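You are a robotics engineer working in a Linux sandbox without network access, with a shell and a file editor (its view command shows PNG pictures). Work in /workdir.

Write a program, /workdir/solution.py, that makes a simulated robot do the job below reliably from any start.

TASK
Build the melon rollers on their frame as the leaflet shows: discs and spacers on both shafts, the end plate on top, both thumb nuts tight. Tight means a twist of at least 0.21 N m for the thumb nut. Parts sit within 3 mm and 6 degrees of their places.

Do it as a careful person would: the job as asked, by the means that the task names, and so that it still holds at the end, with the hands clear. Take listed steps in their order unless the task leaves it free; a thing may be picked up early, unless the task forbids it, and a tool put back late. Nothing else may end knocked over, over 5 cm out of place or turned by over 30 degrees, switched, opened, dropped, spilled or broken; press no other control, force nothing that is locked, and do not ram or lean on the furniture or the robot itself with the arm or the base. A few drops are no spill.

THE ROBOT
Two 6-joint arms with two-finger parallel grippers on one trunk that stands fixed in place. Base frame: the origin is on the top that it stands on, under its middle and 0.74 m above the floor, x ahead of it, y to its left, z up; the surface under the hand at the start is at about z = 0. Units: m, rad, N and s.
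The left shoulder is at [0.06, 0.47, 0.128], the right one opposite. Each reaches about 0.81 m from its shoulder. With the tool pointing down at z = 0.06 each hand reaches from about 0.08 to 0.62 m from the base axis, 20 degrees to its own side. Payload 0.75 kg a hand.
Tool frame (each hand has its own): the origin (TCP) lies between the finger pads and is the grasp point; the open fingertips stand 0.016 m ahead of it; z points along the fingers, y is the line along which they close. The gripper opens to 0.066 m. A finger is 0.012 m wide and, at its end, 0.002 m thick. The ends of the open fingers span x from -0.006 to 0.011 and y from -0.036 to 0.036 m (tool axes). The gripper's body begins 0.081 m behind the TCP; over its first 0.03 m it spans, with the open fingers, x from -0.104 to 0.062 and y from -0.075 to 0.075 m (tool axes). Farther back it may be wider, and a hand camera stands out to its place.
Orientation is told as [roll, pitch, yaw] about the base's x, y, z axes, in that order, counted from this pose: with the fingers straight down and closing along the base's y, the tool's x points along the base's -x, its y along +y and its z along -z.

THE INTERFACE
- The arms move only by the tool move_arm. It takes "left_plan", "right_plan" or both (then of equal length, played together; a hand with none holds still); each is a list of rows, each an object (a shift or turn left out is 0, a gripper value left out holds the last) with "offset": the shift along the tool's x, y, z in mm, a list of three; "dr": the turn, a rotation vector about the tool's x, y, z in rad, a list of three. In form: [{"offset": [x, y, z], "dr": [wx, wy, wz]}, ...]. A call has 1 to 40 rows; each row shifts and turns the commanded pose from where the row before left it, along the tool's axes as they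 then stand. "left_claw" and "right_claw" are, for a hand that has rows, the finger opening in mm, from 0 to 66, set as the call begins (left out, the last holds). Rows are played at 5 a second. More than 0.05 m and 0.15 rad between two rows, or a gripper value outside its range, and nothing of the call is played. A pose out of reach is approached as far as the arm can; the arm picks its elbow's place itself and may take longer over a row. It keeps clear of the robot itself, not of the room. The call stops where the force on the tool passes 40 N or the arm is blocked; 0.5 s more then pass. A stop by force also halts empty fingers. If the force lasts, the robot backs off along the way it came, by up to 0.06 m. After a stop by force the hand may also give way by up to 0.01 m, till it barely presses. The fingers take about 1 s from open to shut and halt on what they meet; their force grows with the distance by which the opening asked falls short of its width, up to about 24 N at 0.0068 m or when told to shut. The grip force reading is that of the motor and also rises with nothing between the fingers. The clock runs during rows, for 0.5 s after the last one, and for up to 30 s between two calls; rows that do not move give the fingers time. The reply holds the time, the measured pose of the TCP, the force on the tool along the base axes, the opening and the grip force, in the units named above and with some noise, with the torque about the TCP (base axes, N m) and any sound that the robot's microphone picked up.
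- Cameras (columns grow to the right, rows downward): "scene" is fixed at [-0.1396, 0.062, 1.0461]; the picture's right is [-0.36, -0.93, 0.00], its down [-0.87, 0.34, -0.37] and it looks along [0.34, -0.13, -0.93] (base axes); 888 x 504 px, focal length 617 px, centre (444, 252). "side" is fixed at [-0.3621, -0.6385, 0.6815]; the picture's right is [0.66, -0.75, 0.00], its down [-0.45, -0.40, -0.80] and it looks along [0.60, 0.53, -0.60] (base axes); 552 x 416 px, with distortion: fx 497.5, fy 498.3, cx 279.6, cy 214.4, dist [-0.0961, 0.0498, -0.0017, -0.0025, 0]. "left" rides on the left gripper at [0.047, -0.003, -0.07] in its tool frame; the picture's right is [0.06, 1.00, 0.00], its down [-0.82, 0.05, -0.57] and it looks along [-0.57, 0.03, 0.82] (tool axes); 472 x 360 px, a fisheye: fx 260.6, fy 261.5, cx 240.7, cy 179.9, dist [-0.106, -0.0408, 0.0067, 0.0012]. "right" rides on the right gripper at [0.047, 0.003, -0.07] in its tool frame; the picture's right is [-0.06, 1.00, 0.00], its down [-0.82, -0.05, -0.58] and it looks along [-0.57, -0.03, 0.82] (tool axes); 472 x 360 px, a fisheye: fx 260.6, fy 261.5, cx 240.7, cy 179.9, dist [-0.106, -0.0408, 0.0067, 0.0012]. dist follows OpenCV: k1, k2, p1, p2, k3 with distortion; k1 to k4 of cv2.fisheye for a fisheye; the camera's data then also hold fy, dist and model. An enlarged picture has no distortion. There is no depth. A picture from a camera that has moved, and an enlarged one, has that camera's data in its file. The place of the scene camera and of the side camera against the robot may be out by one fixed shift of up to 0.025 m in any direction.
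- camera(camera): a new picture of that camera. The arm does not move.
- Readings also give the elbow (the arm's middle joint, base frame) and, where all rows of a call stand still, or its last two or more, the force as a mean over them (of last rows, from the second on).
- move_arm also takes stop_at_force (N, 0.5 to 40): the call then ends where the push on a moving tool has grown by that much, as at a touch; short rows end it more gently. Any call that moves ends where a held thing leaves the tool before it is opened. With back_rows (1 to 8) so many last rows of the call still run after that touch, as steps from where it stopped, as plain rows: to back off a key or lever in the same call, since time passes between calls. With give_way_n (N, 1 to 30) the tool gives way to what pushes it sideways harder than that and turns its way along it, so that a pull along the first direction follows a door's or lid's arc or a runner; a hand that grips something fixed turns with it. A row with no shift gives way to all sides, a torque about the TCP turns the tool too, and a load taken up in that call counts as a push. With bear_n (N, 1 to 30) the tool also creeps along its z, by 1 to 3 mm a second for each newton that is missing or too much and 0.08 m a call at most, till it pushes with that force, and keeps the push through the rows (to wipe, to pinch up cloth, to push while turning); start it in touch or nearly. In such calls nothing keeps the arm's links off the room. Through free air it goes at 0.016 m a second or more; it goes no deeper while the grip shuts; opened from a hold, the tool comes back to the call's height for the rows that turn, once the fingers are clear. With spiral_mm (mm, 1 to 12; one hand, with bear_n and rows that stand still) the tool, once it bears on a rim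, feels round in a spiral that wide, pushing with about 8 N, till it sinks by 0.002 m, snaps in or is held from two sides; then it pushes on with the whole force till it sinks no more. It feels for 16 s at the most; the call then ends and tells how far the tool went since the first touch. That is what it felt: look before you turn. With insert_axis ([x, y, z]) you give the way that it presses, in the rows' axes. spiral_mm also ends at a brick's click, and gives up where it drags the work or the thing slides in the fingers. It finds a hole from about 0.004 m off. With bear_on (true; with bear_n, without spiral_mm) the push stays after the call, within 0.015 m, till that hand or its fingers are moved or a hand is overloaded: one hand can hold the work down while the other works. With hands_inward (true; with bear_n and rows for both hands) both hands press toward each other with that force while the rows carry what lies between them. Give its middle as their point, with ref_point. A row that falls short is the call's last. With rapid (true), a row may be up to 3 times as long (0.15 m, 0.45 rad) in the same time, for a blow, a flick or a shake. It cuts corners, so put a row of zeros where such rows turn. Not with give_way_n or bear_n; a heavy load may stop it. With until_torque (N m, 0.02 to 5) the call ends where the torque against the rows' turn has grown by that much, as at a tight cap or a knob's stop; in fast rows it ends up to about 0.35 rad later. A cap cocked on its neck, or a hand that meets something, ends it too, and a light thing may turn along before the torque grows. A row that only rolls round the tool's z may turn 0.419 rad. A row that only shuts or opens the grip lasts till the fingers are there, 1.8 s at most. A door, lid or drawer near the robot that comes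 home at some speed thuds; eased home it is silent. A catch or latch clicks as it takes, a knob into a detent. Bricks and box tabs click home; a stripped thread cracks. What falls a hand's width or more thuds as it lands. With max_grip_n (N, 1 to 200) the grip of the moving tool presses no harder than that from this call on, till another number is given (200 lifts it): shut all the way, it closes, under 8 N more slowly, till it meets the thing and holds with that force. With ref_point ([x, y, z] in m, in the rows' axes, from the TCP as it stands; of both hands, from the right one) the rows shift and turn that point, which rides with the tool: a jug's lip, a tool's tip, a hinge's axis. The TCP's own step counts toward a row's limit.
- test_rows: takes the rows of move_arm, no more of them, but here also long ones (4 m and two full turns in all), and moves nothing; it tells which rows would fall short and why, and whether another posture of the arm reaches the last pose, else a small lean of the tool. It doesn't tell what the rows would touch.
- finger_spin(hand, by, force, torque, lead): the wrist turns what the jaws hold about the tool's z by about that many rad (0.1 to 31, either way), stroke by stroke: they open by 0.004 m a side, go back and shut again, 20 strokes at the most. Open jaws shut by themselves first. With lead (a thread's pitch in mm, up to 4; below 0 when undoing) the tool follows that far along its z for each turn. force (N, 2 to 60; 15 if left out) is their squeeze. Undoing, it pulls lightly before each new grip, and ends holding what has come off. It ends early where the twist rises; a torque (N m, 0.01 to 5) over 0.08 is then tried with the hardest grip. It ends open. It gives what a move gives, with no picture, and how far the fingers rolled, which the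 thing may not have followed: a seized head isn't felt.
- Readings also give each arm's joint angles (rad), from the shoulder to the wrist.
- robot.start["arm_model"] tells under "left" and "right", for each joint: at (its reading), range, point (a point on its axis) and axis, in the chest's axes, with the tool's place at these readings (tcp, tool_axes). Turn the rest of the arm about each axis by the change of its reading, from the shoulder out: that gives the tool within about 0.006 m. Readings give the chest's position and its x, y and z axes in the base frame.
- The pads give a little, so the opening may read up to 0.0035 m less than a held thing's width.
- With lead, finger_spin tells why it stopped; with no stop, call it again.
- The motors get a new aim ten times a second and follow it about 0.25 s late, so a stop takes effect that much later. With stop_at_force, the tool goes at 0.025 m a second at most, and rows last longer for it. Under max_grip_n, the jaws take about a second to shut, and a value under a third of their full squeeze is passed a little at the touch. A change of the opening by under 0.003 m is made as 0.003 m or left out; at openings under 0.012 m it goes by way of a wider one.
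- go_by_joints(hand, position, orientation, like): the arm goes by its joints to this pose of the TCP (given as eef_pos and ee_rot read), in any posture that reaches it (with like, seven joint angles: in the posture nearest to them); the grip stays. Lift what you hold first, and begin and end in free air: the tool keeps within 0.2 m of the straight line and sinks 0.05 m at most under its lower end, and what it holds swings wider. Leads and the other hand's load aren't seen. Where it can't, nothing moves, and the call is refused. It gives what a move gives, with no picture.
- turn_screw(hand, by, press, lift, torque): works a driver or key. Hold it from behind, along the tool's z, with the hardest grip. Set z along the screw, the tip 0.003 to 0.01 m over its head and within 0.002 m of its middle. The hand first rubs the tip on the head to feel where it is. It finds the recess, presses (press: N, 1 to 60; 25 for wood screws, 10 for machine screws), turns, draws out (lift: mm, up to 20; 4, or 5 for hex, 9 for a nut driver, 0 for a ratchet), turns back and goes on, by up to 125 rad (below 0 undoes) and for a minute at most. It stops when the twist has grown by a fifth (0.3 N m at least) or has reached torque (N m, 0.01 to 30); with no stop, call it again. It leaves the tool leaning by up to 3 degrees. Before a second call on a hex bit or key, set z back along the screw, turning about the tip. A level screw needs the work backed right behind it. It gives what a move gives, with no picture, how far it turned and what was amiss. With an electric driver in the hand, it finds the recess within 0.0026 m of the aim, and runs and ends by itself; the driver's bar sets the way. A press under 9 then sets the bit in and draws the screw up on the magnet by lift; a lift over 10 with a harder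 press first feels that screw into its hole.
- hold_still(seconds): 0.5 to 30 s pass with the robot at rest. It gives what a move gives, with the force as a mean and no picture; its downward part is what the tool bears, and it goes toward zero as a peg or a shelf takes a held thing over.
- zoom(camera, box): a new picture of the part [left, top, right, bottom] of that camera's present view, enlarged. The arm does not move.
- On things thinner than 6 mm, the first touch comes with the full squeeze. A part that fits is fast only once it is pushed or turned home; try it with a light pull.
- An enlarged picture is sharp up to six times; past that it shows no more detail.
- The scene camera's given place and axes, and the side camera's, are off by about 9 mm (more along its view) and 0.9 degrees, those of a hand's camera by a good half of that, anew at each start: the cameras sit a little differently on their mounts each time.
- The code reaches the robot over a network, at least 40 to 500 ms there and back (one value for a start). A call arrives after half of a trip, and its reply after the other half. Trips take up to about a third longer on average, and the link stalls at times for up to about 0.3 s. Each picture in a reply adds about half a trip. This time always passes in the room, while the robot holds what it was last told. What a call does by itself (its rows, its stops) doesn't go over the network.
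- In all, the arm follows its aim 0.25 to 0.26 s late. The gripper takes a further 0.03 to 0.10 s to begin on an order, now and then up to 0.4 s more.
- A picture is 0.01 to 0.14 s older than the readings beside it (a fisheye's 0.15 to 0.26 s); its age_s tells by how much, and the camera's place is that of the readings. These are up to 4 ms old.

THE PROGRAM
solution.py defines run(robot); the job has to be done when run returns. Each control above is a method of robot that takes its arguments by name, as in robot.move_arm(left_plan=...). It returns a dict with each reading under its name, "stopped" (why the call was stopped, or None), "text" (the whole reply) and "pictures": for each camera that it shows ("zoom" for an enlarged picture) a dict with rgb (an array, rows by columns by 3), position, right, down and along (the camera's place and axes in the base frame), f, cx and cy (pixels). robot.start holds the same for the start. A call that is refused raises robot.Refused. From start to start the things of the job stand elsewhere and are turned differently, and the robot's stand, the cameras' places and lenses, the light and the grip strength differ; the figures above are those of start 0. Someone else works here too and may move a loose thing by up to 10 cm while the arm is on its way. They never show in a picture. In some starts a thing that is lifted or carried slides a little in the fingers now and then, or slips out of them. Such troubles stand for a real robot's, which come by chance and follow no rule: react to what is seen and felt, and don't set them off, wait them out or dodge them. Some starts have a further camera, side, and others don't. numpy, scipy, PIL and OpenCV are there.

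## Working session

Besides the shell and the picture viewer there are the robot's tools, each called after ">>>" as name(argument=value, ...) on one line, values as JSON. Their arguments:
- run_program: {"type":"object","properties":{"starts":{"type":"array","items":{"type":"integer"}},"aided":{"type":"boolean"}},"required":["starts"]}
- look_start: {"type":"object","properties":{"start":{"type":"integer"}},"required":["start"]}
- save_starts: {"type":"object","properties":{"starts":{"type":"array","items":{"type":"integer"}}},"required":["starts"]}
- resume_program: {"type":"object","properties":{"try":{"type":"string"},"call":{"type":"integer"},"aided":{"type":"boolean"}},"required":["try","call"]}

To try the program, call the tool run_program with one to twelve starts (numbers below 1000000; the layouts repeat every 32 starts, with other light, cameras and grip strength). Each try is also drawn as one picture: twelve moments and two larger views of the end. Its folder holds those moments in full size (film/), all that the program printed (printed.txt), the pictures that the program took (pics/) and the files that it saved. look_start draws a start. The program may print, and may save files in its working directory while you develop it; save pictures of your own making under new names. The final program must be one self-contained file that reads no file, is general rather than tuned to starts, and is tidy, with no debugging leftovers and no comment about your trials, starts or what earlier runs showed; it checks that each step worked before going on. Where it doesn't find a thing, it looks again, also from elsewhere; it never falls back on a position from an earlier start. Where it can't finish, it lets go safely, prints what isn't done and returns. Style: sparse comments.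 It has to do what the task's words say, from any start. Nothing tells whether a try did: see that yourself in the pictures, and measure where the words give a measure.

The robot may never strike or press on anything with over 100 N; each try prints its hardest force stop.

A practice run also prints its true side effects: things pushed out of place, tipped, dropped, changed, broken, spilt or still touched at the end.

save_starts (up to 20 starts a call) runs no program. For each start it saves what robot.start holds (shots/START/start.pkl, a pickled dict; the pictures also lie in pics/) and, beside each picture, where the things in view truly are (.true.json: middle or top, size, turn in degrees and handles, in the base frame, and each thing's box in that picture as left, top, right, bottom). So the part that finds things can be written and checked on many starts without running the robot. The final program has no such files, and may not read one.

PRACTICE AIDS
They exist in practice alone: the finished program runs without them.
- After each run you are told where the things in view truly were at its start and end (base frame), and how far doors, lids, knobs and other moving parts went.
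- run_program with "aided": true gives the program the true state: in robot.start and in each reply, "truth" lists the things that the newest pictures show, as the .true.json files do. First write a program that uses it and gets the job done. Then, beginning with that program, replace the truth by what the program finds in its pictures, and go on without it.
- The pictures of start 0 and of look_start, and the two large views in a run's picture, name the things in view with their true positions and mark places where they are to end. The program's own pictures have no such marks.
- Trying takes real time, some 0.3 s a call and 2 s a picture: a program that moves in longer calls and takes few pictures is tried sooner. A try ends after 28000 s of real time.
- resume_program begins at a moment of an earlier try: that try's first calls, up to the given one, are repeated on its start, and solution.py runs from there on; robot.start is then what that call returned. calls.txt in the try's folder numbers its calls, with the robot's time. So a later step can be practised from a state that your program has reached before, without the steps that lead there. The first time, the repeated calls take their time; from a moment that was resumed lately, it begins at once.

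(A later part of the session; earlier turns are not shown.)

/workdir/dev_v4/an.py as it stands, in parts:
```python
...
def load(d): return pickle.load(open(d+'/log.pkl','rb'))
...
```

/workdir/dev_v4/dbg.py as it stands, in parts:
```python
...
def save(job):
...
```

>>> run_program(starts=[1031,2057,3082,4107,5132,6158,7183,8208,9233,10258,11284,12309])

```text
start 1031: the program ran to its end; ended at 1340 s after 812 calls; force stops 0; side effects: none; picture: runs/039_start1031/film.png
truly, at the start (base frame, m): large disc middle [0.255, -0.374, 0.009], turned -61.0 degrees; large disc middle [0.341, 0.287, 0.009], turned 90.0 degrees; medium disc middle [0.365, -0.487, 0.009], turned 24.0 degrees; medium disc middle [0.342, 0.037, 0.009], turned -72.0 degrees; small disc middle [0.0, 0.088, 0.009], turned -16.0 degrees; small disc middle [0.159, -0.187, 0.009], turned -52.0 degrees; spacer sleeve middle [0.429, -0.089, 0.01], turned 0.0 degrees; spacer sleeve middle [0.442, 0.264, 0.01], turned 74.0 degrees; small disc middle [0.413, -0.241, 0.009], turned 20.0 degrees; small disc middle [0.117, -0.051, 0.009], turned -44.0 degrees; medium disc middle [0.078, 0.277, 0.009], turned -25.0 degrees; medium disc middle [0.246, -0.286, 0.009], turned 8.0 degrees; large disc middle [0.242, 0.254, 0.009], turned -160.0 degrees; large disc middle [0.043, -0.265, 0.009], turned -76.0 degrees; end plate middle [0.33, -0.115, 0.006], turned 103.0 degrees; thumb nut middle [0.266, 0.122, 0.009], turned -32.0 degrees
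truly, at the end (base frame, m): large disc middle [0.225, -0.094, 0.021], turned -22.0 degrees; large disc middle [0.225, -0.005, 0.125], turned 80.0 degrees; medium disc middle [0.224, -0.093, 0.037], turned 87.0 degrees; medium disc middle [0.225, -0.005, 0.108], turned -115.0 degrees; small disc middle [0.224, -0.094, 0.091], turned -64.0 degrees; spacer sleeve middle [0.224, -0.093, 0.073], turned 17.0 degrees; spacer sleeve middle [0.225, -0.005, 0.073], turned 13.0 degrees; small disc middle [0.224, -0.094, 0.054], turned 53.0 degrees; small disc middle [0.225, -0.006, 0.054], turned -48.0 degrees; medium disc middle [0.225, -0.006, 0.037], turned 28.0 degrees; medium disc middle [0.224, -0.094, 0.108], turned 26.0 degrees; large disc middle [0.225, -0.005, 0.021], turned -146.0 degrees; large disc middle [0.224, -0.094, 0.125], turned -107.0 degrees; end plate middle [0.225, -0.049, 0.142], turned 90.0 degrees; thumb nut middle [0.225, -0.005, 0.156], turned 18.0 degrees; thumb nut middle [0.224, -0.093, 0.156], turned -5.0 degrees

start 2057: the program ran to its end; ended at 1552 s after 858 calls; force stops 0; side effects: none; picture: runs/039_start2057/film.png
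truly, at the start (base frame, m): large disc middle [0.115, -0.082, 0.009], turned -39.0 degrees; large disc middle [0.396, 0.202, 0.009], turned -86.0 degrees; medium disc middle [0.193, -0.162, 0.009], turned -163.0 degrees; medium disc middle [0.106, 0.021, 0.009], turned -4.0 degrees; small disc middle [0.228, 0.122, 0.009], turned -110.0 degrees; small disc middle [0.43, -0.117, 0.009], turned 132.0 degrees; spacer sleeve middle [0.367, 0.453, 0.01], turned -18.0 degrees; spacer sleeve middle [0.171, 0.397, 0.01], turned 15.0 degrees; small disc middle [0.285, -0.162, 0.009], turned -70.0 degrees; small disc middle [0.366, -0.286, 0.009], turned -48.0 degrees; medium disc middle [0.185, 0.258, 0.009], turned 27.0 degrees; medium disc middle [0.03, -0.126, 0.009], turned -10.0 degrees; large disc middle [0.414, 0.312, 0.009], turned 125.0 degrees; large disc middle [0.275, -0.43, 0.009], turned 136.0 degrees; end plate middle [0.396, 0.008, 0.006], turned 120.0 degrees; thumb nut middle [0.305, 0.307, 0.009], turned 135.0 degrees
truly, at the end (base frame, m): large disc middle [0.225, -0.044, 0.125], turned -47.0 degrees; large disc middle [0.226, 0.044, 0.021], turned -115.0 degrees; medium disc middle [0.225, -0.044, 0.037], turned -163.0 degrees; medium disc middle [0.225, 0.044, 0.108], turned 5.0 degrees; small disc middle [0.226, 0.044, 0.091], turned -113.0 degrees; small disc middle [0.225, -0.044, 0.091], turned 163.0 degrees; spacer sleeve middle [0.226, 0.044, 0.073], turned -80.0 degrees; spacer sleeve middle [0.225, -0.044, 0.073], turned 154.0 degrees; small disc middle [0.225, -0.044, 0.054], turned -65.0 degrees; small disc middle [0.225, 0.044, 0.054], turned -97.0 degrees; medium disc middle [0.225, 0.043, 0.037], turned 15.0 degrees; medium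 disc middle [0.225, -0.045, 0.108], turned -30.0 degrees; large disc middle [0.225, 0.043, 0.125], turned 88.0 degrees; large disc middle [0.225, -0.044, 0.021], turned -161.0 degrees; end plate middle [0.225, 0.0, 0.142], turned 89.0 degrees; thumb nut middle [0.225, 0.044, 0.156], turned 165.0 degrees

start 3082: the program ran to its end; ended at 1624 s after 1032 calls; force stops 0; side effects: none; picture: runs/039_start3082/film.png
truly, at the start (base frame, m): large disc middle [0.33, -0.184, 0.009], turned -172.0 degrees; large disc middle [0.397, 0.128, 0.009], turned -36.0 degrees; medium disc middle [0.418, -0.091, 0.009], turned -153.0 degrees; medium disc middle [0.222, 0.451, 0.009], turned -80.0 degrees; small disc middle [0.299, 0.111, 0.009], turned -53.0 degrees; small disc middle [0.42, -0.187, 0.009], turned -21.0 degrees; spacer sleeve middle [0.172, 0.271, 0.01], turned -90.0 degrees; spacer sleeve middle [0.272, 0.286, 0.01], turned -171.0 degrees; small disc middle [0.085, 0.012, 0.009], turned 55.0 degrees; small disc middle [0.0, -0.196, 0.009], turned -10.0 degrees; medium disc middle [0.071, 0.147, 0.009], turned -27.0 degrees; medium disc middle [0.489, -0.135, 0.009], turned -173.0 degrees; large disc middle [0.208, 0.358, 0.009], turned -62.0 degrees; large disc middle [0.212, -0.114, 0.009], turned -23.0 degrees; end plate middle [0.367, 0.028, 0.006], turned -169.0 degrees; thumb nut middle [0.43, 0.446, 0.009], turned -20.0 degrees
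truly, at the end (base frame, m): large disc middle [0.225, 0.144, 0.125], turned -110.0 degrees; large disc middle [0.225, 0.143, 0.021], turned -55.0 degrees; medium disc middle [0.225, 0.055, 0.108], turned -100.0 degrees; medium disc middle [0.226, 0.143, 0.037], turned -145.0 degrees; small disc middle [0.225, 0.055, 0.054], turned -64.0 degrees; small disc middle [0.225, 0.055, 0.091], turned 29.0 degrees; spacer sleeve middle [0.225, 0.055, 0.073], turned -100.0 degrees; spacer sleeve middle [0.226, 0.143, 0.073], turned 167.0 degrees; small disc middle [0.226, 0.143, 0.054], turned 125.0 degrees; small disc middle [0.226, 0.144, 0.091], turned -12.0 degrees; medium disc middle [0.225, 0.055, 0.037], turned -4.0 degrees; medium disc middle [0.226, 0.143, 0.108], turned -74.0 degrees; large disc middle [0.225, 0.055, 0.021], turned -85.0 degrees; large disc middle [0.225, 0.055, 0.125], turned 7.0 degrees; end plate middle [0.225, 0.099, 0.142], turned 89.0 degrees; thumb nut middle [0.225, 0.055, 0.156], turned 8.0 degrees

start 4107: the program ran to its end; ended at 1584 s after 950 calls; force stops 0; side effects: none; picture: runs/039_start4107/film.png
truly, at the start (base frame, m): large disc middle [0.192, -0.155, 0.009], turned 131.0 degrees; large disc middle [0.319, 0.329, 0.009], turned -8.0 degrees; medium disc middle [0.516, -0.315, 0.009], turned 147.0 degrees; medium disc middle [0.208, 0.106, 0.009], turned -88.0 degrees; small disc middle [0.348, 0.017, 0.009], turned 50.0 degrees; small disc middle [0.276, -0.452, 0.009], turned 103.0 degrees; spacer sleeve middle [0.417, 0.094, 0.01], turned -13.0 degrees; spacer sleeve middle [0.471, 0.228, 0.01], turned -23.0 degrees; small disc middle [0.297, -0.215, 0.009], turned 30.0 degrees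; small disc middle [0.463, -0.388, 0.009], turned -77.0 degrees; medium disc middle [0.221, 0.368, 0.009], turned 170.0 degrees; medium disc middle [0.203, -0.292, 0.009], turned -99.0 degrees; large disc middle [0.325, 0.164, 0.009], turned -49.0 degrees; large disc middle [0.342, -0.348, 0.009], turned -147.0 degrees; end plate middle [0.412, -0.11, 0.006], turned 92.0 degrees; thumb nut middle [0.188, 0.469, 0.009], turned 36.0 degrees
truly, at the end (base frame, m): large disc middle [0.275, -0.045, 0.125], turned 118.0 degrees; large disc middle [0.275, 0.043, 0.125], turned -46.0 degrees; medium disc middle [0.275, -0.044, 0.108], turned -157.0 degrees; medium disc middle [0.275, 0.043, 0.108], turned -77.0 degrees; small disc middle [0.274, -0.044, 0.054], turned -44.0 degrees; small disc middle [0.274, -0.045, 0.091], turned 165.0 degrees; spacer sleeve middle [0.275, -0.044, 0.073], turned -86.0 degrees; spacer sleeve middle [0.275, 0.043, 0.073], turned -53.0 degrees; small disc middle [0.275, 0.043, 0.054], turned 80.0 degrees; small disc middle [0.275, 0.043, 0.091], turned -12.0 degrees; medium disc middle [0.276, 0.043, 0.037], turned 134.0 degrees; medium disc middle [0.274, -0.045, 0.037], turned -82.0 degrees; large disc middle [0.275, 0.043, 0.021], turned -58.0 degrees; large disc middle [0.275, -0.045, 0.021], turned -103.0 degrees; end plate middle [0.275, 0.0, 0.142], turned -91.0 degrees; thumb nut middle [0.275, 0.043, 0.156], turned 47.0 degrees

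start 5132: the program ran to its end; ended at 1635 s after 892 calls; force stops 0; side effects: none; picture: runs/039_start5132/film.png
truly, at the start (base frame, m): large disc middle [0.263, -0.122, 0.009], turned -12.0 degrees; large disc middle [0.269, 0.242, 0.009], turned 94.0 degrees; medium disc middle [0.396, -0.146, 0.009], turned 63.0 degrees; medium disc middle [0.005, 0.104, 0.009], turned -126.0 degrees; small disc middle [0.268, 0.463, 0.009], turned -48.0 degrees; small disc middle [0.135, -0.102, 0.009], turned 99.0 degrees; spacer sleeve middle [0.289, 0.069, 0.01], turned 175.0 degrees; spacer sleeve middle [0.028, 0.228, 0.01], turned 83.0 degrees; small disc middle [0.444, 0.121, 0.009], turned -56.0 degrees; small disc middle [0.12, -0.355, 0.009], turned -114.0 degrees; medium disc middle [0.046, 0.343, 0.009], turned -28.0 degrees; medium disc middle [0.416, 0.218, 0.009], turned -35.0 degrees; large disc middle [0.438, 0.005, 0.009], turned -59.0 degrees; large disc middle [0.361, -0.314, 0.009], turned -175.0 degrees; end plate middle [0.35, 0.05, 0.006], turned -87.0 degrees; thumb nut middle [0.362, 0.434, 0.009], turned 54.0 degrees
truly, at the end (base frame, m): large disc middle [0.224, 0.006, 0.021], turned 41.0 degrees; large disc middle [0.226, 0.093, 0.021], turned 62.0 degrees; medium disc middle [0.225, 0.006, 0.037], turned 45.0 degrees; medium disc middle [0.224, 0.006, 0.108], turned -96.0 degrees; small disc middle [0.226, 0.094, 0.054], turned -116.0 degrees; small disc middle [0.225, 0.005, 0.054], turned 123.0 degrees; spacer sleeve middle [0.226, 0.094, 0.073], turned 164.0 degrees; spacer sleeve middle [0.225, 0.006, 0.073], turned 116.0 degrees; small disc middle [0.225, 0.005, 0.091], turned -86.0 degrees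; small disc middle [0.225, 0.094, 0.091], turned 104.0 degrees; medium disc middle [0.226, 0.093, 0.108], turned -6.0 degrees; medium disc middle [0.226, 0.093, 0.037], turned -67.0 degrees; large disc middle [0.225, 0.093, 0.125], turned -16.0 degrees; large disc middle [0.225, 0.005, 0.125], turned -85.0 degrees; end plate middle [0.224, 0.049, 0.142], turned -91.0 degrees; thumb nut middle [0.225, 0.006, 0.156], turned 53.0 degrees

start 6158: the program ran to its end; ended at 1750 s after 1039 calls; force stops 0; side effects: none; picture: runs/039_start6158/film.png
truly, at the start (base frame, m): large disc middle [0.378, -0.156, 0.009], turned -32.0 degrees; large disc middle [0.071, 0.344, 0.009], turned 176.0 degrees; medium disc middle [0.365, -0.073, 0.009], turned -66.0 degrees; medium disc middle [0.163, 0.04, 0.009], turned -176.0 degrees; small disc middle [0.515, 0.013, 0.009], turned 58.0 degrees; small disc middle [0.231, -0.274, 0.009], turned -179.0 degrees; spacer sleeve middle [0.275, 0.184, 0.01], turned -19.0 degrees; spacer sleeve middle [0.226, 0.492, 0.01], turned -106.0 degrees; small disc middle [0.392, -0.337, 0.009], turned 36.0 degrees; small disc middle [0.136, -0.27, 0.009], turned -21.0 degrees; medium disc middle [0.299, 0.357, 0.009], turned 123.0 degrees; medium disc middle [0.496, -0.274, 0.009], turned -72.0 degrees; large disc middle [0.466, 0.224, 0.009], turned 33.0 degrees; large disc middle [0.295, -0.372, 0.009], turned -20.0 degrees; end plate middle [0.4, 0.063, 0.006], turned -91.0 degrees; thumb nut middle [0.261, 0.25, 0.009], turned -96.0 degrees
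truly, at the end (base frame, m): large disc middle [0.275, 0.007, 0.021], turned 62.0 degrees; large disc middle [0.275, 0.094, 0.125], turned 175.0 degrees; medium disc middle [0.275, 0.007, 0.037], turned 4.0 degrees; medium disc middle [0.276, 0.094, 0.108], turned -166.0 degrees; small disc middle [0.275, 0.095, 0.091], turned 73.0 degrees; small disc middle [0.275, 0.006, 0.054], turned -85.0 degrees; spacer sleeve middle [0.275, 0.094, 0.073], turned -15.0 degrees; spacer sleeve middle [0.275, 0.006, 0.073], turned -135.0 degrees; small disc middle [0.274, 0.006, 0.091], turned 5.0 degrees; small disc middle [0.275, 0.094, 0.054], turned 11.0 degrees; medium disc middle [0.276, 0.094, 0.037], turned 81.0 degrees; medium disc middle [0.275, 0.006, 0.108], turned 34.0 degrees; large disc middle [0.276, 0.094, 0.021], turned 4.0 degrees; large disc middle [0.275, 0.006, 0.125], turned -53.0 degrees; end plate middle [0.276, 0.05, 0.142], turned -90.0 degrees; thumb nut middle [0.275, 0.006, 0.156], turned -58.0 degrees

start 7183: the program ran to its end; ended at 1716 s after 879 calls; force stops 0; side effects: none; picture: runs/039_start7183/film.png
truly, at the start (base frame, m): large disc middle [0.153, -0.307, 0.009], turned 125.0 degrees; large disc middle [0.536, 0.243, 0.009], turned -179.0 degrees; medium disc middle [0.318, -0.199, 0.009], turned -162.0 degrees; medium disc middle [0.245, 0.326, 0.009], turned -106.0 degrees; small disc middle [0.179, 0.234, 0.009], turned 174.0 degrees; small disc middle [0.37, -0.118, 0.009], turned -169.0 degrees; spacer sleeve middle [0.426, -0.063, 0.01], turned -74.0 degrees; spacer sleeve middle [0.256, 0.232, 0.01], turned -99.0 degrees; small disc middle [0.187, 0.017, 0.009], turned 163.0 degrees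; small disc middle [0.12, 0.089, 0.009], turned 17.0 degrees; medium disc middle [0.565, 0.323, 0.009], turned 144.0 degrees; medium disc middle [0.025, -0.112, 0.009], turned 1.0 degrees; large disc middle [0.376, 0.416, 0.009], turned 153.0 degrees; large disc middle [0.406, -0.296, 0.009], turned -46.0 degrees; end plate middle [0.443, 0.102, 0.006], turned -177.0 degrees; thumb nut middle [0.366, -0.053, 0.009], turned 144.0 degrees
truly, at the end (base frame, m): large disc middle [0.275, -0.044, 0.125], turned 111.0 degrees; large disc middle [0.275, 0.045, 0.125], turned 140.0 degrees; medium disc middle [0.275, -0.043, 0.037], turned -144.0 degrees; medium disc middle [0.276, 0.044, 0.037], turned -132.0 degrees; small disc middle [0.276, 0.045, 0.091], turned 170.0 degrees; small disc middle [0.274, -0.043, 0.054], turned -164.0 degrees; spacer sleeve middle [0.275, -0.044, 0.073], turned -33.0 degrees; spacer sleeve middle [0.276, 0.044, 0.073], turned -109.0 degrees; small disc middle [0.274, -0.044, 0.091], turned 151.0 degrees; small disc middle [0.276, 0.044, 0.054], turned 41.0 degrees; medium disc middle [0.275, 0.045, 0.108], turned 104.0 degrees; medium disc middle [0.275, -0.044, 0.108], turned -34.0 degrees; large disc middle [0.275, 0.045, 0.021], turned 106.0 degrees; large disc middle [0.275, -0.044, 0.021], turned -5.0 degrees; end plate middle [0.276, 0.0, 0.142], turned -91.0 degrees; thumb nut middle [0.275, 0.044, 0.156], turned 7.0 degrees

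start 8208: the program ran to its end; ended at 1688 s after 880 calls; force stops 0; side effects: none; picture: runs/039_start8208/film.png
truly, at the start (base frame, m): large disc middle [0.074, -0.319, 0.009], turned -163.0 degrees; large disc middle [0.238, 0.296, 0.009], turned 115.0 degrees; medium disc middle [0.359, -0.129, 0.009], turned 24.0 degrees; medium disc middle [0.415, 0.152, 0.009], turned -138.0 degrees; small disc middle [0.323, 0.358, 0.009], turned 88.0 degrees; small disc middle [0.427, -0.177, 0.009], turned -87.0 degrees; spacer sleeve middle [0.504, 0.029, 0.01], turned 131.0 degrees; spacer sleeve middle [0.373, 0.221, 0.01], turned 60.0 degrees; small disc middle [0.487, -0.232, 0.009], turned 162.0 degrees; small disc middle [0.261, -0.297, 0.009], turned -29.0 degrees; medium disc middle [0.127, 0.092, 0.009], turned 88.0 degrees; medium disc middle [0.375, -0.364, 0.009], turned -97.0 degrees; large disc middle [0.115, 0.015, 0.009], turned 144.0 degrees; large disc middle [0.265, -0.166, 0.009], turned -106.0 degrees; end plate middle [0.418, 0.017, 0.006], turned -93.0 degrees; thumb nut middle [0.159, 0.348, 0.009], turned -154.0 degrees
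truly, at the end (base frame, m): large disc middle [0.276, -0.045, 0.125], turned 176.0 degrees; large disc middle [0.275, 0.043, 0.021], turned 95.0 degrees; medium disc middle [0.276, -0.045, 0.108], turned 35.0 degrees; medium disc middle [0.275, 0.043, 0.037], turned -157.0 degrees; small disc middle [0.275, 0.043, 0.054], turned 42.0 degrees; small disc middle [0.276, -0.045, 0.054], turned -69.0 degrees; spacer sleeve middle [0.276, -0.045, 0.073], turned 91.0 degrees; spacer sleeve middle [0.275, 0.043, 0.073], turned 31.0 degrees; small disc middle [0.275, 0.043, 0.091], turned -88.0 degrees; small disc middle [0.276, -0.045, 0.091], turned -11.0 degrees; medium disc middle [0.275, 0.043, 0.108], turned 107.0 degrees; medium disc middle [0.275, -0.044, 0.037], turned -55.0 degrees; large disc middle [0.275, 0.043, 0.125], turned 164.0 degrees; large disc middle [0.275, -0.045, 0.021], turned -94.0 degrees; end plate middle [0.276, -0.001, 0.142], turned 90.0 degrees; thumb nut middle [0.276, 0.043, 0.156], turned -108.0 degrees

start 9233: the program ran to its end; ended at 1724 s after 944 calls; force stops 0; side effects: none; picture: runs/039_start9233/film.png
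truly, at the start (base frame, m): large disc middle [0.165, -0.176, 0.009], turned -107.0 degrees; large disc middle [0.124, 0.152, 0.009], turned 149.0 degrees; medium disc middle [0.445, -0.398, 0.009], turned -69.0 degrees; medium disc middle [0.277, 0.035, 0.009], turned 173.0 degrees; small disc middle [0.146, -0.017, 0.009], turned -57.0 degrees; small disc middle [0.207, -0.52, 0.009], turned -23.0 degrees; spacer sleeve middle [0.459, -0.04, 0.01], turned 3.0 degrees; spacer sleeve middle [0.4, 0.108, 0.01], turned 142.0 degrees; small disc middle [0.406, -0.01, 0.009], turned -161.0 degrees; small disc middle [0.232, -0.293, 0.009], turned 95.0 degrees; medium disc middle [0.228, 0.236, 0.009], turned 51.0 degrees; medium disc middle [0.299, -0.245, 0.009], turned -49.0 degrees; large disc middle [0.494, 0.129, 0.009], turned -79.0 degrees; large disc middle [0.064, -0.311, 0.009], turned -60.0 degrees; end plate middle [0.44, -0.169, 0.006], turned 125.0 degrees; thumb nut middle [0.413, 0.262, 0.009], turned 116.0 degrees
truly, at the end (base frame, m): large disc middle [0.274, -0.145, 0.021], turned -108.0 degrees; large disc middle [0.275, -0.145, 0.125], turned 130.0 degrees; medium disc middle [0.275, -0.145, 0.037], turned -25.0 degrees; medium disc middle [0.275, -0.145, 0.108], turned 143.0 degrees; small disc middle [0.275, -0.057, 0.054], turned -76.0 degrees; small disc middle [0.274, -0.144, 0.054], turned 46.0 degrees; spacer sleeve middle [0.275, -0.145, 0.073], turned -20.0 degrees; spacer sleeve middle [0.275, -0.057, 0.073], turned 92.0 degrees; small disc middle [0.276, -0.057, 0.091], turned -152.0 degrees; small disc middle [0.275, -0.145, 0.091], turned 105.0 degrees; medium disc middle [0.275, -0.056, 0.108], turned 12.0 degrees; medium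 disc middle [0.275, -0.057, 0.037], turned -26.0 degrees; large disc middle [0.275, -0.056, 0.125], turned -138.0 degrees; large disc middle [0.276, -0.057, 0.021], turned -91.0 degrees; end plate middle [0.275, -0.1, 0.142], turned 89.0 degrees; thumb nut middle [0.275, -0.057, 0.156], turned 106.0 degrees

start 10258: the program ran to its end; ended at 1501 s after 858 calls; force stops 0; side effects: none; picture: runs/039_start10258/film.png
truly, at the start (base frame, m): large disc middle [0.174, -0.291, 0.009], turned -170.0 degrees; large disc middle [0.262, 0.14, 0.009], turned -100.0 degrees; medium disc middle [0.461, -0.141, 0.009], turned 129.0 degrees; medium disc middle [0.158, 0.066, 0.009], turned -67.0 degrees; small disc middle [0.36, 0.264, 0.009], turned -115.0 degrees; small disc middle [0.202, -0.087, 0.009], turned -30.0 degrees; spacer sleeve middle [0.187, 0.209, 0.01], turned 5.0 degrees; spacer sleeve middle [0.223, 0.295, 0.01], turned 143.0 degrees; small disc middle [0.416, -0.346, 0.009], turned 83.0 degrees; small disc middle [0.196, -0.153, 0.009], turned -105.0 degrees; medium disc middle [0.374, -0.112, 0.009], turned -89.0 degrees; medium disc middle [0.315, -0.258, 0.009], turned 94.0 degrees; large disc middle [0.392, 0.185, 0.009], turned 31.0 degrees; large disc middle [0.299, -0.458, 0.009], turned -7.0 degrees; end plate middle [0.416, 0.041, 0.006], turned 0.0 degrees; thumb nut middle [0.171, -0.006, 0.009], turned -124.0 degrees
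truly, at the end (base frame, m): large disc middle [0.275, -0.043, 0.125], turned -169.0 degrees; large disc middle [0.276, 0.044, 0.125], turned -109.0 degrees; medium disc middle [0.276, 0.045, 0.037], turned -56.0 degrees; small disc middle [0.276, 0.045, 0.054], turned -146.0 degrees; small disc middle [0.275, 0.045, 0.091], turned 68.0 degrees; spacer sleeve middle [0.275, -0.043, 0.073], turned -26.0 degrees; spacer sleeve middle [0.276, 0.045, 0.073], turned 123.0 degrees; small disc middle [0.275, -0.043, 0.054], turned 124.0 degrees; small disc middle [0.275, -0.043, 0.091], turned -116.0 degrees; medium disc middle [0.275, -0.043, 0.108], turned -78.0 degrees; medium disc middle [0.275, -0.044, 0.037], turned 104.0 degrees; large disc middle [0.275, 0.044, 0.021], turned 16.0 degrees; large disc middle [0.275, -0.043, 0.021], turned 50.0 degrees; end plate middle [0.276, 0.0, 0.142], turned 90.0 degrees; thumb nut middle [0.276, 0.045, 0.156], turned -37.0 degrees; thumb nut middle [0.275, -0.043, 0.156], turned -157.0 degrees

start 11284: the program ran to its end; ended at 1641 s after 948 calls; force stops 0; side effects: none; picture: runs/039_start11284/film.png
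truly, at the start (base frame, m): large disc middle [0.378, -0.272, 0.009], turned -58.0 degrees; large disc middle [0.393, 0.39, 0.009], turned -142.0 degrees; medium disc middle [0.485, -0.019, 0.009], turned 169.0 degrees; medium disc middle [0.488, 0.047, 0.009], turned -175.0 degrees; small disc middle [0.185, 0.059, 0.009], turned 124.0 degrees; small disc middle [0.452, -0.442, 0.009], turned 52.0 degrees; spacer sleeve middle [0.263, 0.215, 0.01], turned -51.0 degrees; spacer sleeve middle [0.201, 0.274, 0.01], turned 71.0 degrees; small disc middle [0.31, -0.422, 0.009], turned 167.0 degrees; small disc middle [0.362, -0.348, 0.009], turned -158.0 degrees; medium disc middle [0.459, 0.207, 0.009], turned 142.0 degrees; medium disc middle [0.474, -0.244, 0.009], turned -90.0 degrees; large disc middle [0.18, 0.346, 0.009], turned 120.0 degrees; large disc middle [0.264, -0.186, 0.009], turned 167.0 degrees; end plate middle [0.384, 0.006, 0.006], turned -104.0 degrees; thumb nut middle [0.455, 0.282, 0.009], turned -166.0 degrees
truly, at the end (base frame, m): large disc middle [0.275, -0.045, 0.021], turned -26.0 degrees; large disc middle [0.276, 0.043, 0.021], turned 164.0 degrees; medium disc middle [0.275, -0.045, 0.108], turned 169.0 degrees; medium disc middle [0.276, 0.044, 0.108], turned 165.0 degrees; small disc middle [0.275, 0.043, 0.054], turned 133.0 degrees; small disc middle [0.276, 0.043, 0.091], turned 115.0 degrees; spacer sleeve middle [0.275, -0.044, 0.073], turned -103.0 degrees; spacer sleeve middle [0.276, 0.044, 0.073], turned 75.0 degrees; small disc middle [0.274, -0.044, 0.054], turned -140.0 degrees; small disc middle [0.275, -0.044, 0.091], turned -117.0 degrees; medium disc middle [0.276, 0.043, 0.037], turned 106.0 degrees;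 medium disc middle [0.275, -0.045, 0.037], turned -56.0 degrees; large disc middle [0.276, 0.044, 0.125], turned 102.0 degrees; large disc middle [0.274, -0.044, 0.125], turned 176.0 degrees; end plate middle [0.274, -0.001, 0.142], turned 89.0 degrees; thumb nut middle [0.275, 0.043, 0.156], turned -127.0 degrees

start 12309: the program ran to its end; ended at 1732 s after 1037 calls; force stops 0; side effects: none; picture: runs/039_start12309/film.png
truly, at the start (base frame, m): large disc middle [0.201, -0.035, 0.009], turned 170.0 degrees; large disc middle [0.53, 0.388, 0.009], turned -167.0 degrees; medium disc middle [0.164, -0.135, 0.009], turned 179.0 degrees; medium disc middle [0.175, 0.131, 0.009], turned -148.0 degrees; small disc middle [0.449, 0.087, 0.009], turned 100.0 degrees; small disc middle [0.459, 0.01, 0.009], turned 89.0 degrees; spacer sleeve middle [0.397, 0.279, 0.01], turned 141.0 degrees; spacer sleeve middle [0.257, 0.187, 0.01], turned 171.0 degrees; small disc middle [0.446, -0.096, 0.009], turned -123.0 degrees; small disc middle [0.502, -0.197, 0.009], turned 69.0 degrees; medium disc middle [0.278, 0.383, 0.009], turned -68.0 degrees; medium disc middle [0.342, -0.194, 0.009], turned 31.0 degrees; large disc middle [0.451, 0.207, 0.009], turned -114.0 degrees; large disc middle [0.198, -0.311, 0.009], turned 75.0 degrees; end plate middle [0.365, 0.031, 0.006], turned 79.0 degrees; thumb nut middle [0.186, 0.435, 0.009], turned 124.0 degrees
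truly, at the end (base frame, m): large disc middle [0.276, 0.094, 0.125], turned -169.0 degrees; large disc middle [0.275, 0.094, 0.021], turned 139.0 degrees; medium disc middle [0.275, 0.006, 0.037], turned 97.0 degrees; medium disc middle [0.275, 0.095, 0.108], turned -146.0 degrees; small disc middle [0.275, 0.094, 0.054], turned 77.0 degrees; small disc middle [0.274, 0.006, 0.091], turned 98.0 degrees; spacer sleeve middle [0.275, 0.006, 0.073], turned 52.0 degrees; spacer sleeve middle [0.276, 0.094, 0.073], turned 166.0 degrees; small disc middle [0.275, 0.094, 0.091], turned -66.0 degrees; small disc middle [0.274, 0.007, 0.054], turned 37.0 degrees; medium disc middle [0.275, 0.094, 0.037], turned -101.0 degrees; medium disc middle [0.275, 0.006, 0.108], turned -27.0 degrees; large disc middle [0.275, 0.007, 0.125], turned 159.0 degrees; large disc middle [0.274, 0.006, 0.021], turned 27.0 degrees; end plate middle [0.276, 0.05, 0.142], turned 89.0 degrees; thumb nut middle [0.275, 0.094, 0.156], turned 170.0 degrees
```

```bash
cd /workdir; cat runs/039_*/printed.txt | wc -c; cut -d' ' -f4- runs/039_*/calls.txt | sed 's/[0-9.]\+/N/g' | sort | uniq -c | sort -rn | head; cat runs/039_start1031/pics/004_zoom.json | head -c 600; echo; python - <<'EOF'
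from PIL import Image
import glob
ds=sorted(glob.glob('runs/039_*'),key=lambda d:int(d.split('start')[1]))
m=Image.new('RGB',(640*3,400*4))
for i,d in enumerate(ds): m.paste(Image.open(sorted(glob.glob(d+'/film/*'))[-1]),(640*(i%3),400*(i//3)))
m.save('tmp/a.png')
EOF
```

```text
0
   7878 move_arm
   1587 zoom
   1334 hold_still
    328 test_rows
      2 go_by_joints
{"position": [0.0362, -0.0401, 1.0926], "right": [-0.2892, -0.9573, 0.0], "down": [-0.9457, 0.2857, -0.1548], "along": [0.1482, -0.0448, -0.9879], "f": 1066.1, "cx": 807.9, "cy": 458.5, "age_s": 0.042}
```

View /workdir/tmp/a.png

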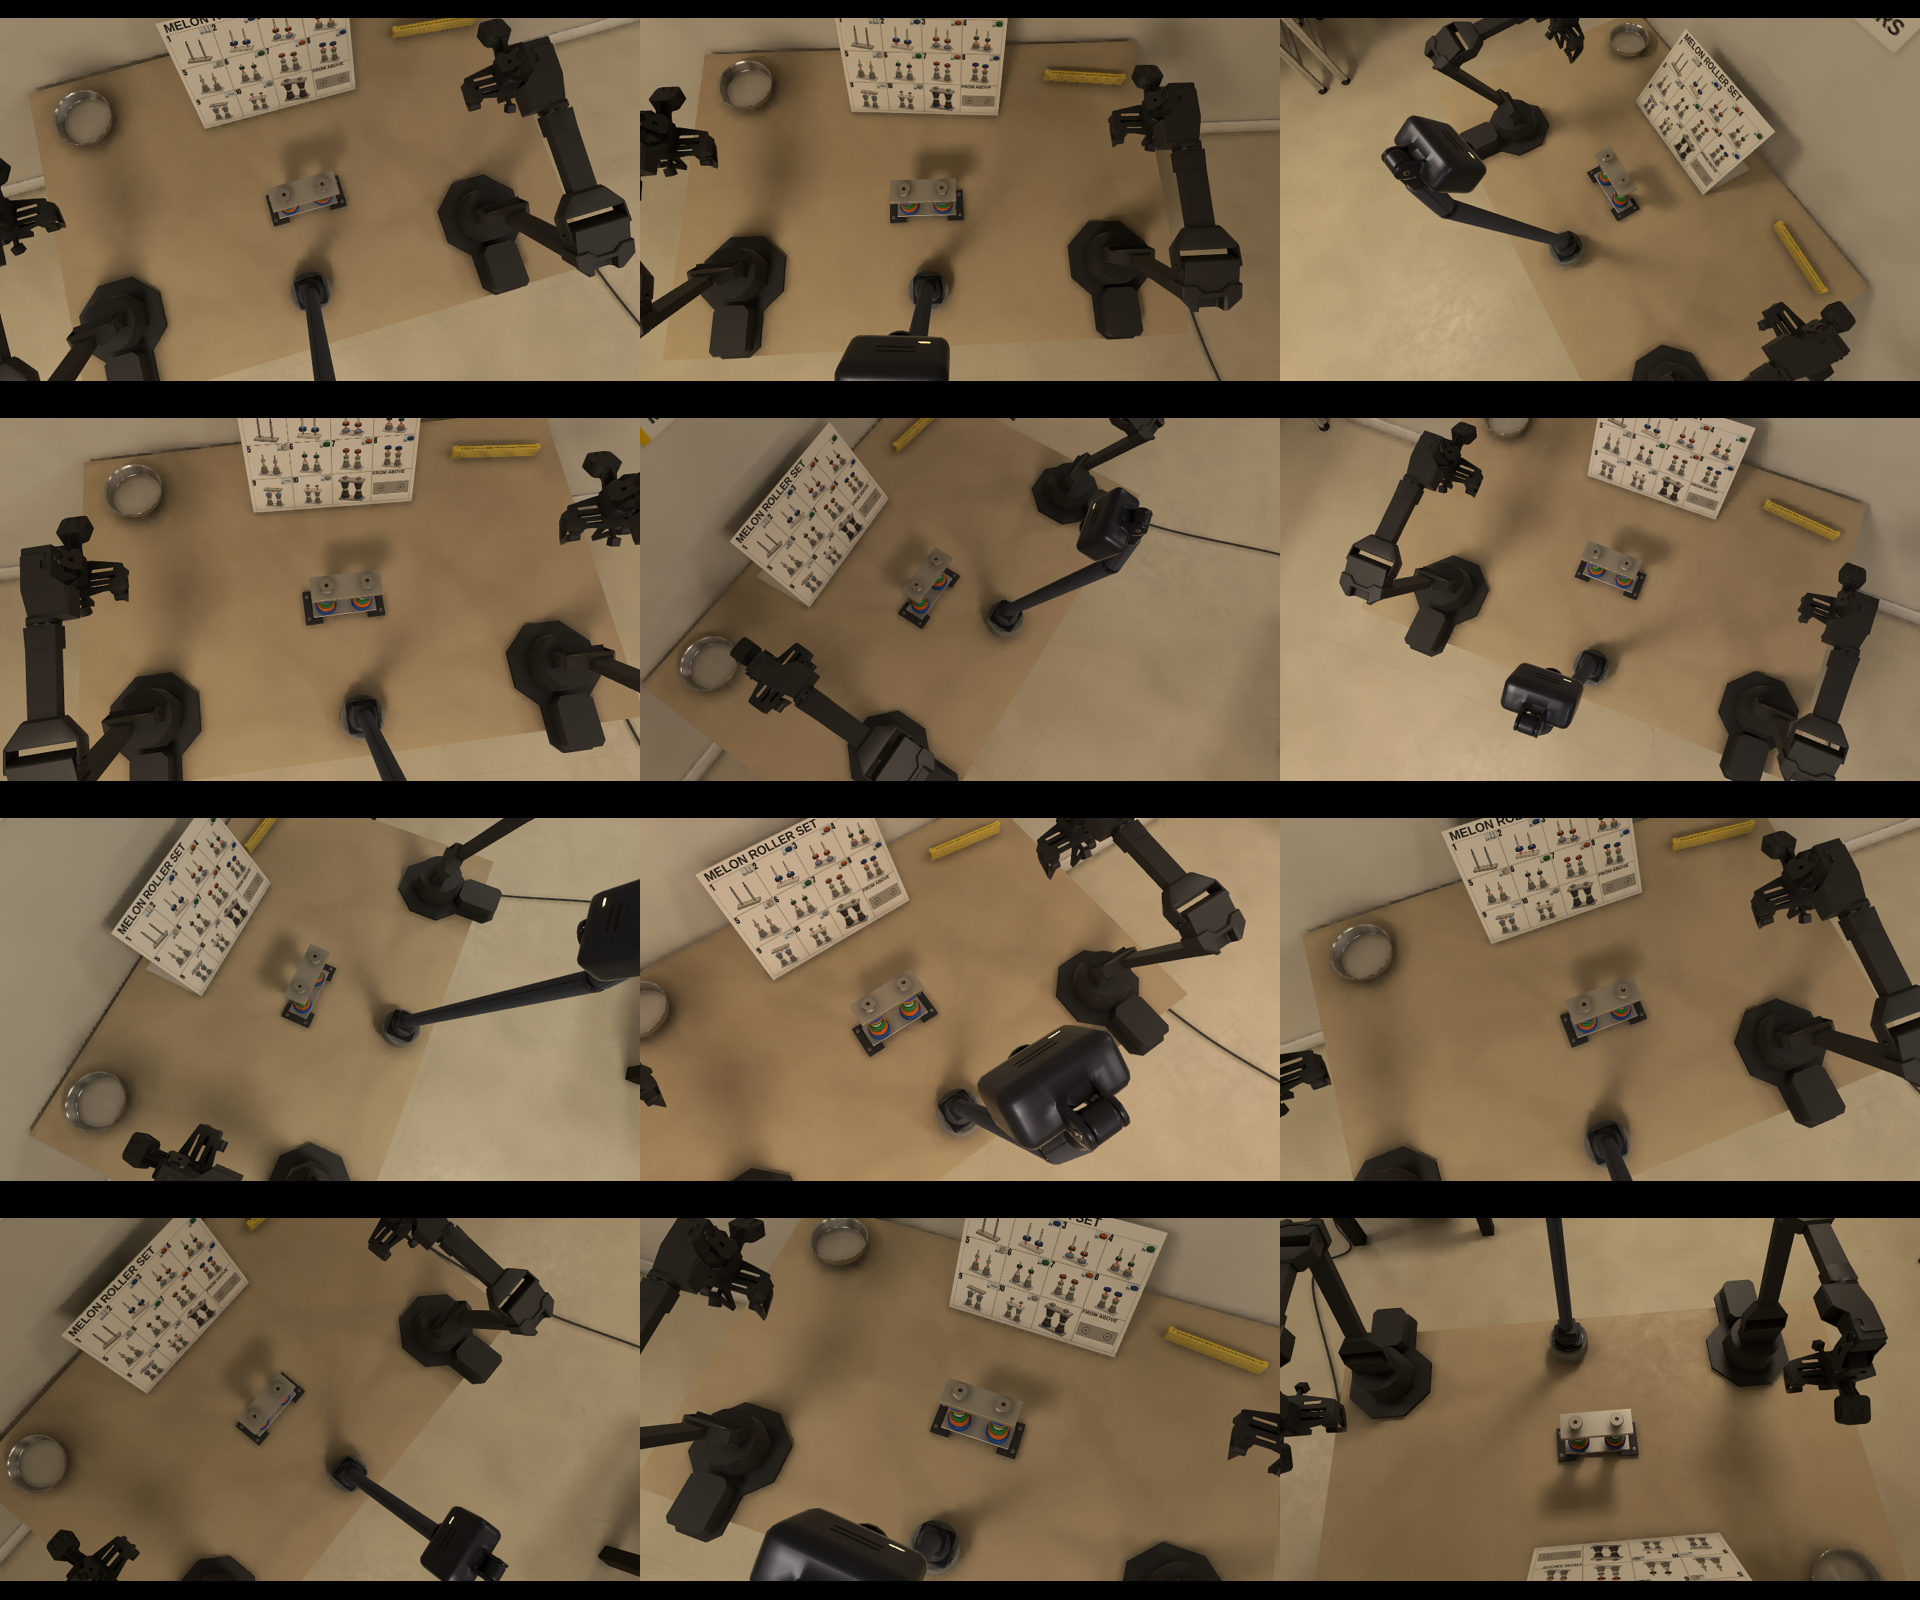

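```bash
cd /workdir; cat > tmp/ev.py <<'EOF'
import glob,json,sys,numpy as np
for d in sorted(glob.glob(f'runs/{sys.argv[1]}_*'),key=lambda d:int(d.split('start')[1])):
    s=json.load(open(d+'/pics/000_scene.json'))['position']
    sc=[int(f.split('/')[-1].split('_')[0]) for f in glob.glob(d+'/pics/*_zoom.json') if np.allclose(json.load(open(f))['position'],s,atol=.002)]
    print(d[5:],sorted(sc)[4::4],[l.split()[0] for l in open(d+'/calls.txt') if 'go_by' in l], len(glob.glob(d+'/pics/*_zoom.json')), sum('zoom' in l for l in open(d+'/calls.txt')))
EOF
python tmp/ev.py 039; python tmp/ev.py 035; cat tmp/v2.py
```

```text
039_start1031 [] [] 122 122
039_start2057 [] [] 125 125
039_start3082 [] [] 143 143
039_start4107 [] [] 134 134
039_start5132 [] ['401', '409'] 136 136
039_start6158 [] [] 133 133
039_start7183 [] [] 125 125
039_start8208 [] [] 125 125
039_start9233 [] [] 141 141
039_start10258 [] [] 134 134
039_start11284 [] [] 131 131
039_start12309 [] [] 138 138
035_start64 [766, 807, 854, 901, 946] [] 191 191
035_start65 [759] [] 145 145
035_start66 [] [] 137 137
035_start67 [] [] 134 134
035_start68 [] [] 122 122
035_start69 [] [] 125 125
035_start70 [] [] 128 128
035_start72 [] [] 128 128
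035_start77 [] [] 131 131
035_start83 [816] [] 143 143
035_start86 [] [] 125 125
035_start91 [689, 857, 901, 946] [] 178 178
exec(open('/workdir/dev/env.py').read())
d=glob.glob(f'/workdir/runs/{sys.argv[1]}*')[0]; calls=list(map(int,sys.argv[2:]))
class J: dir=d
def raw(call):
    zs=[int(l.split()[0]) for l in open(d+'/calls.txt') if l.split()[-1]=='zoom']; fs=sorted(glob.glob(d+'/pics/*zoom.png'),key=lambda f:int(f.split('/')[-1].split('_')[0]))
    return cv2.imread(fs[zs.index(call)-len(zs)+len(fs)])[...,::-1].copy()
grid([raw(c) for c in calls],min(3,len(calls)),'tmp/a.png',(420,420),calls)
```

```bash
cd /workdir; sed -n 380,430p runs/039_start5132/calls.txt | tr '\n' ';'; python tmp/v2.py 039_start5132 $(awk '$1>=375 && $1<=440 && $4=="zoom"{print $1}' runs/039_start5132/calls.txt | head -9)
```

```text
380 705.3 s move_arm;381 707.8 s move_arm;382 709.5 s move_arm;383 711.0 s move_arm;384 713.6 s move_arm;385 716.5 s move_arm;386 718.0 s move_arm;387 720.5 s move_arm;388 722.5 s move_arm;389 723.8 s hold_still;390 724.1 s zoom;391 729.1 s move_arm;392 733.1 s move_arm;393 734.4 s hold_still;394 734.7 s zoom;395 735.2 s test_rows;396 737.6 s move_arm;397 739.0 s hold_still;398 739.3 s zoom;399 740.8 s move_arm;400 742.0 s move_arm;401 743.0 s go_by_joints;402 744.4 s move_arm;403 747.3 s move_arm;404 750.0 s move_arm;405 751.3 s hold_still;406 751.6 s zoom;407 752.2 s test_rows;408 753.8 s move_arm;409 754.9 s go_by_joints;410 756.2 s move_arm;411 758.6 s move_arm;412 761.4 s move_arm;413 762.7 s hold_still;414 763.0 s zoom;415 763.6 s test_rows;416 766.8 s move_arm;417 768.0 s hold_still;418 768.3 s zoom;419 768.9 s test_rows;420 772.1 s move_arm;421 773.4 s hold_still;422 773.7 s zoom;423 774.2 s test_rows;424 777.4 s move_arm;425 778.7 s hold_still;426 779.0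 s zoom;427 779.6 s test_rows;428 782.0 s move_arm;429 783.3 s hold_still;430 783.6 s zoom;
```

View /workdir/tmp/a.png

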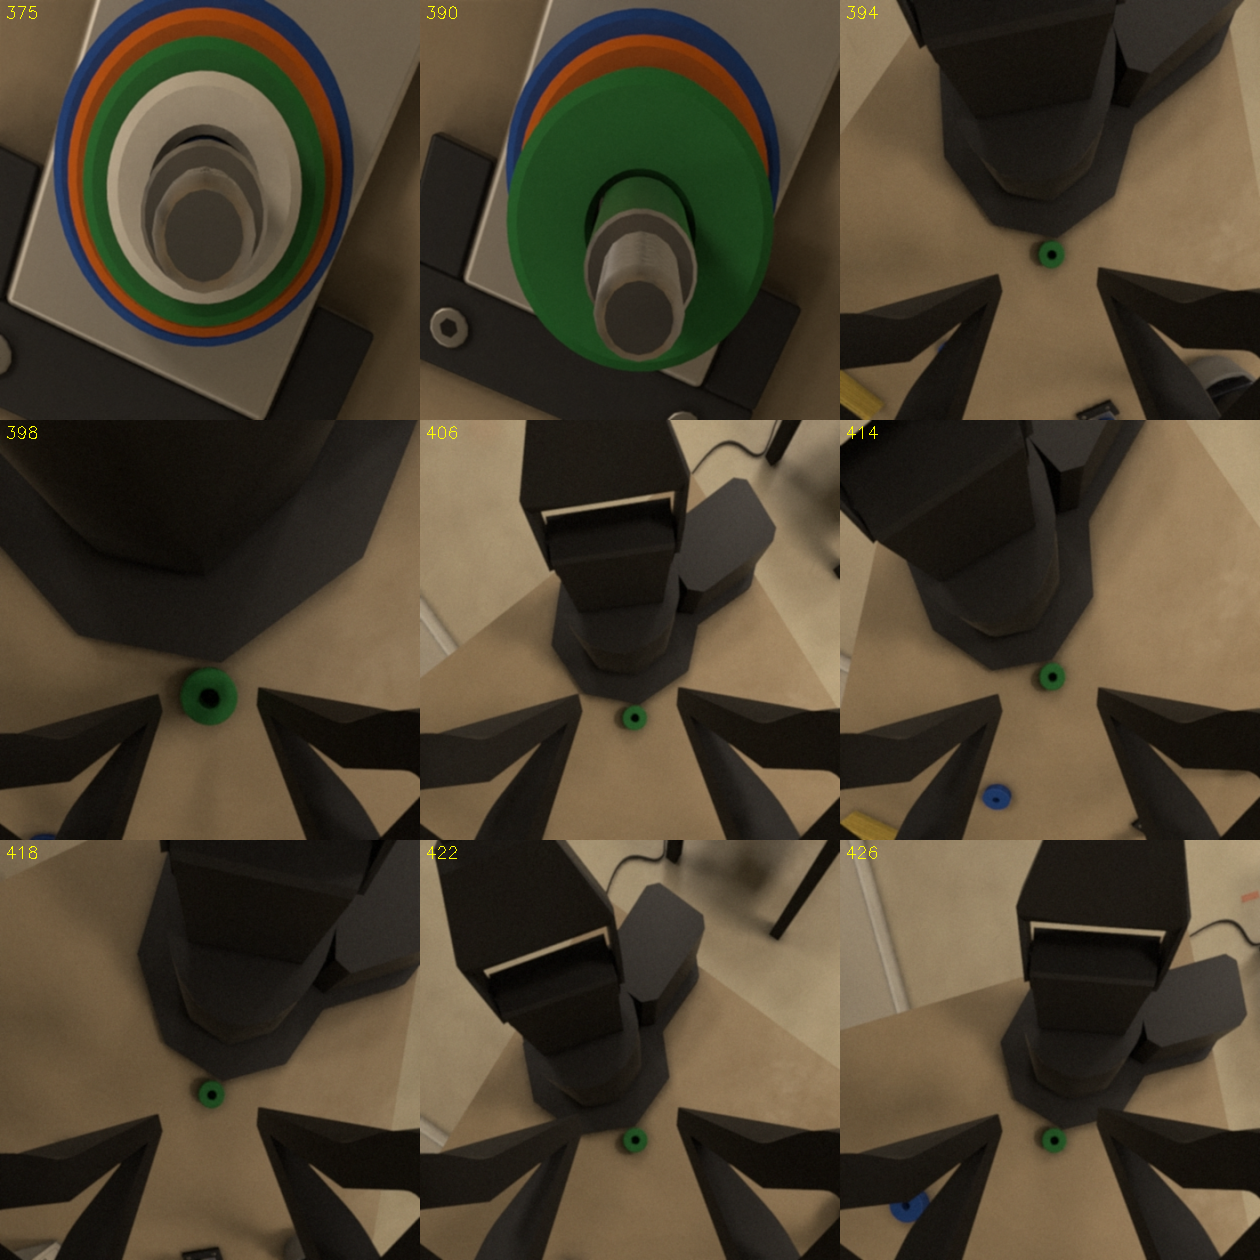

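```bash
cd /workdir; cat > solution.py <<'EOF'
def run(robot):
    s = robot.start
    print({k: v for k, v in s.items() if k not in ('pictures', 'text', 'arm_model') and not k.startswith(('left', 'chest'))})
EOF
```

```text
(no output)
```

>>> resume_program(try="039_start5132", call=400)

```text
start 5132: the program ran to its end; ended at 742 s after 0 calls; force stops 0; side effects: none; picture: runs/040_start5132/film.png
truly, at the start (base frame, m): large disc middle [0.263, -0.122, 0.009], turned -12.0 degrees; large disc middle [0.269, 0.242, 0.009], turned 94.0 degrees; medium disc middle [0.396, -0.146, 0.009], turned 63.0 degrees; medium disc middle [0.005, 0.104, 0.009], turned -126.0 degrees; small disc middle [0.268, 0.463, 0.009], turned -48.0 degrees; small disc middle [0.135, -0.102, 0.009], turned 99.0 degrees; spacer sleeve middle [0.289, 0.069, 0.01], turned 175.0 degrees; spacer sleeve middle [0.028, 0.228, 0.01], turned 83.0 degrees; small disc middle [0.444, 0.121, 0.009], turned -56.0 degrees; small disc middle [0.12, -0.355, 0.009], turned -114.0 degrees; medium disc middle [0.046, 0.343, 0.009], turned -28.0 degrees; medium disc middle [0.416, 0.218, 0.009], turned -35.0 degrees; large disc middle [0.438, 0.005, 0.009], turned -59.0 degrees; large disc middle [0.361, -0.314, 0.009], turned -175.0 degrees; end plate middle [0.35, 0.05, 0.006], turned -87.0 degrees; thumb nut middle [0.362, 0.434, 0.009], turned 54.0 degrees
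truly, at the end (base frame, m): large disc middle [0.225, 0.005, 0.021], turned 41.0 degrees; large disc middle [0.226, 0.093, 0.021], turned 63.0 degrees; medium disc middle [0.225, 0.005, 0.038], turned 45.0 degrees; medium disc middle [0.005, 0.104, 0.009], turned -126.0 degrees; small disc middle [0.225, 0.093, 0.055], turned -115.0 degrees; small disc middle [0.225, 0.005, 0.055], turned 124.0 degrees; spacer sleeve middle [0.226, 0.093, 0.073], turned 165.0 degrees; spacer sleeve middle [0.225, 0.005, 0.073], turned 116.0 degrees; small disc middle [0.225, 0.005, 0.092], turned -86.0 degrees; small disc middle [0.12, -0.355, 0.009], turned -114.0 degrees; medium disc middle [0.046, 0.343, 0.009], turned -28.0 degrees; medium disc middle [0.225, 0.093, 0.038], turned -67.0 degrees; large disc middle [0.438, 0.005, 0.009], turned -59.0 degrees; large disc middle [0.361, -0.314, 0.009], turned -175.0 degrees; end plate middle [0.35, 0.05, 0.006], turned -87.0 degrees; thumb nut middle [0.362, 0.434, 0.009], turned 54.0 degrees
{'stopped': None, 'time': 742.0, 'right_eef_pos': [0.1231, -0.3601, 0.0364], 'right_ee_rot': [0.017, 0.218, 1.054], 'right_contact_force': [-0.4, 0.0, 7.2], 'right_ft_torque': [-0.34, 0.1, -0.01], 'right_gripper_width': 0.051, 'right_grasp_force': 0.0, 'right_joint angles': [1.031, -0.379, 0.0, 2.669, 0.014, 1.072, -0.03], 'right_elbow': [0.031, -0.5179, 0.4291], 'right hand out of reach, approached as far as the arm can': "row 2 (row 2: the arm would meet the robot's body; short by 0.007 m and 0.0 rad)", "right joints allow a turn about the tool's z of": [0.0, -0.175]}
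```

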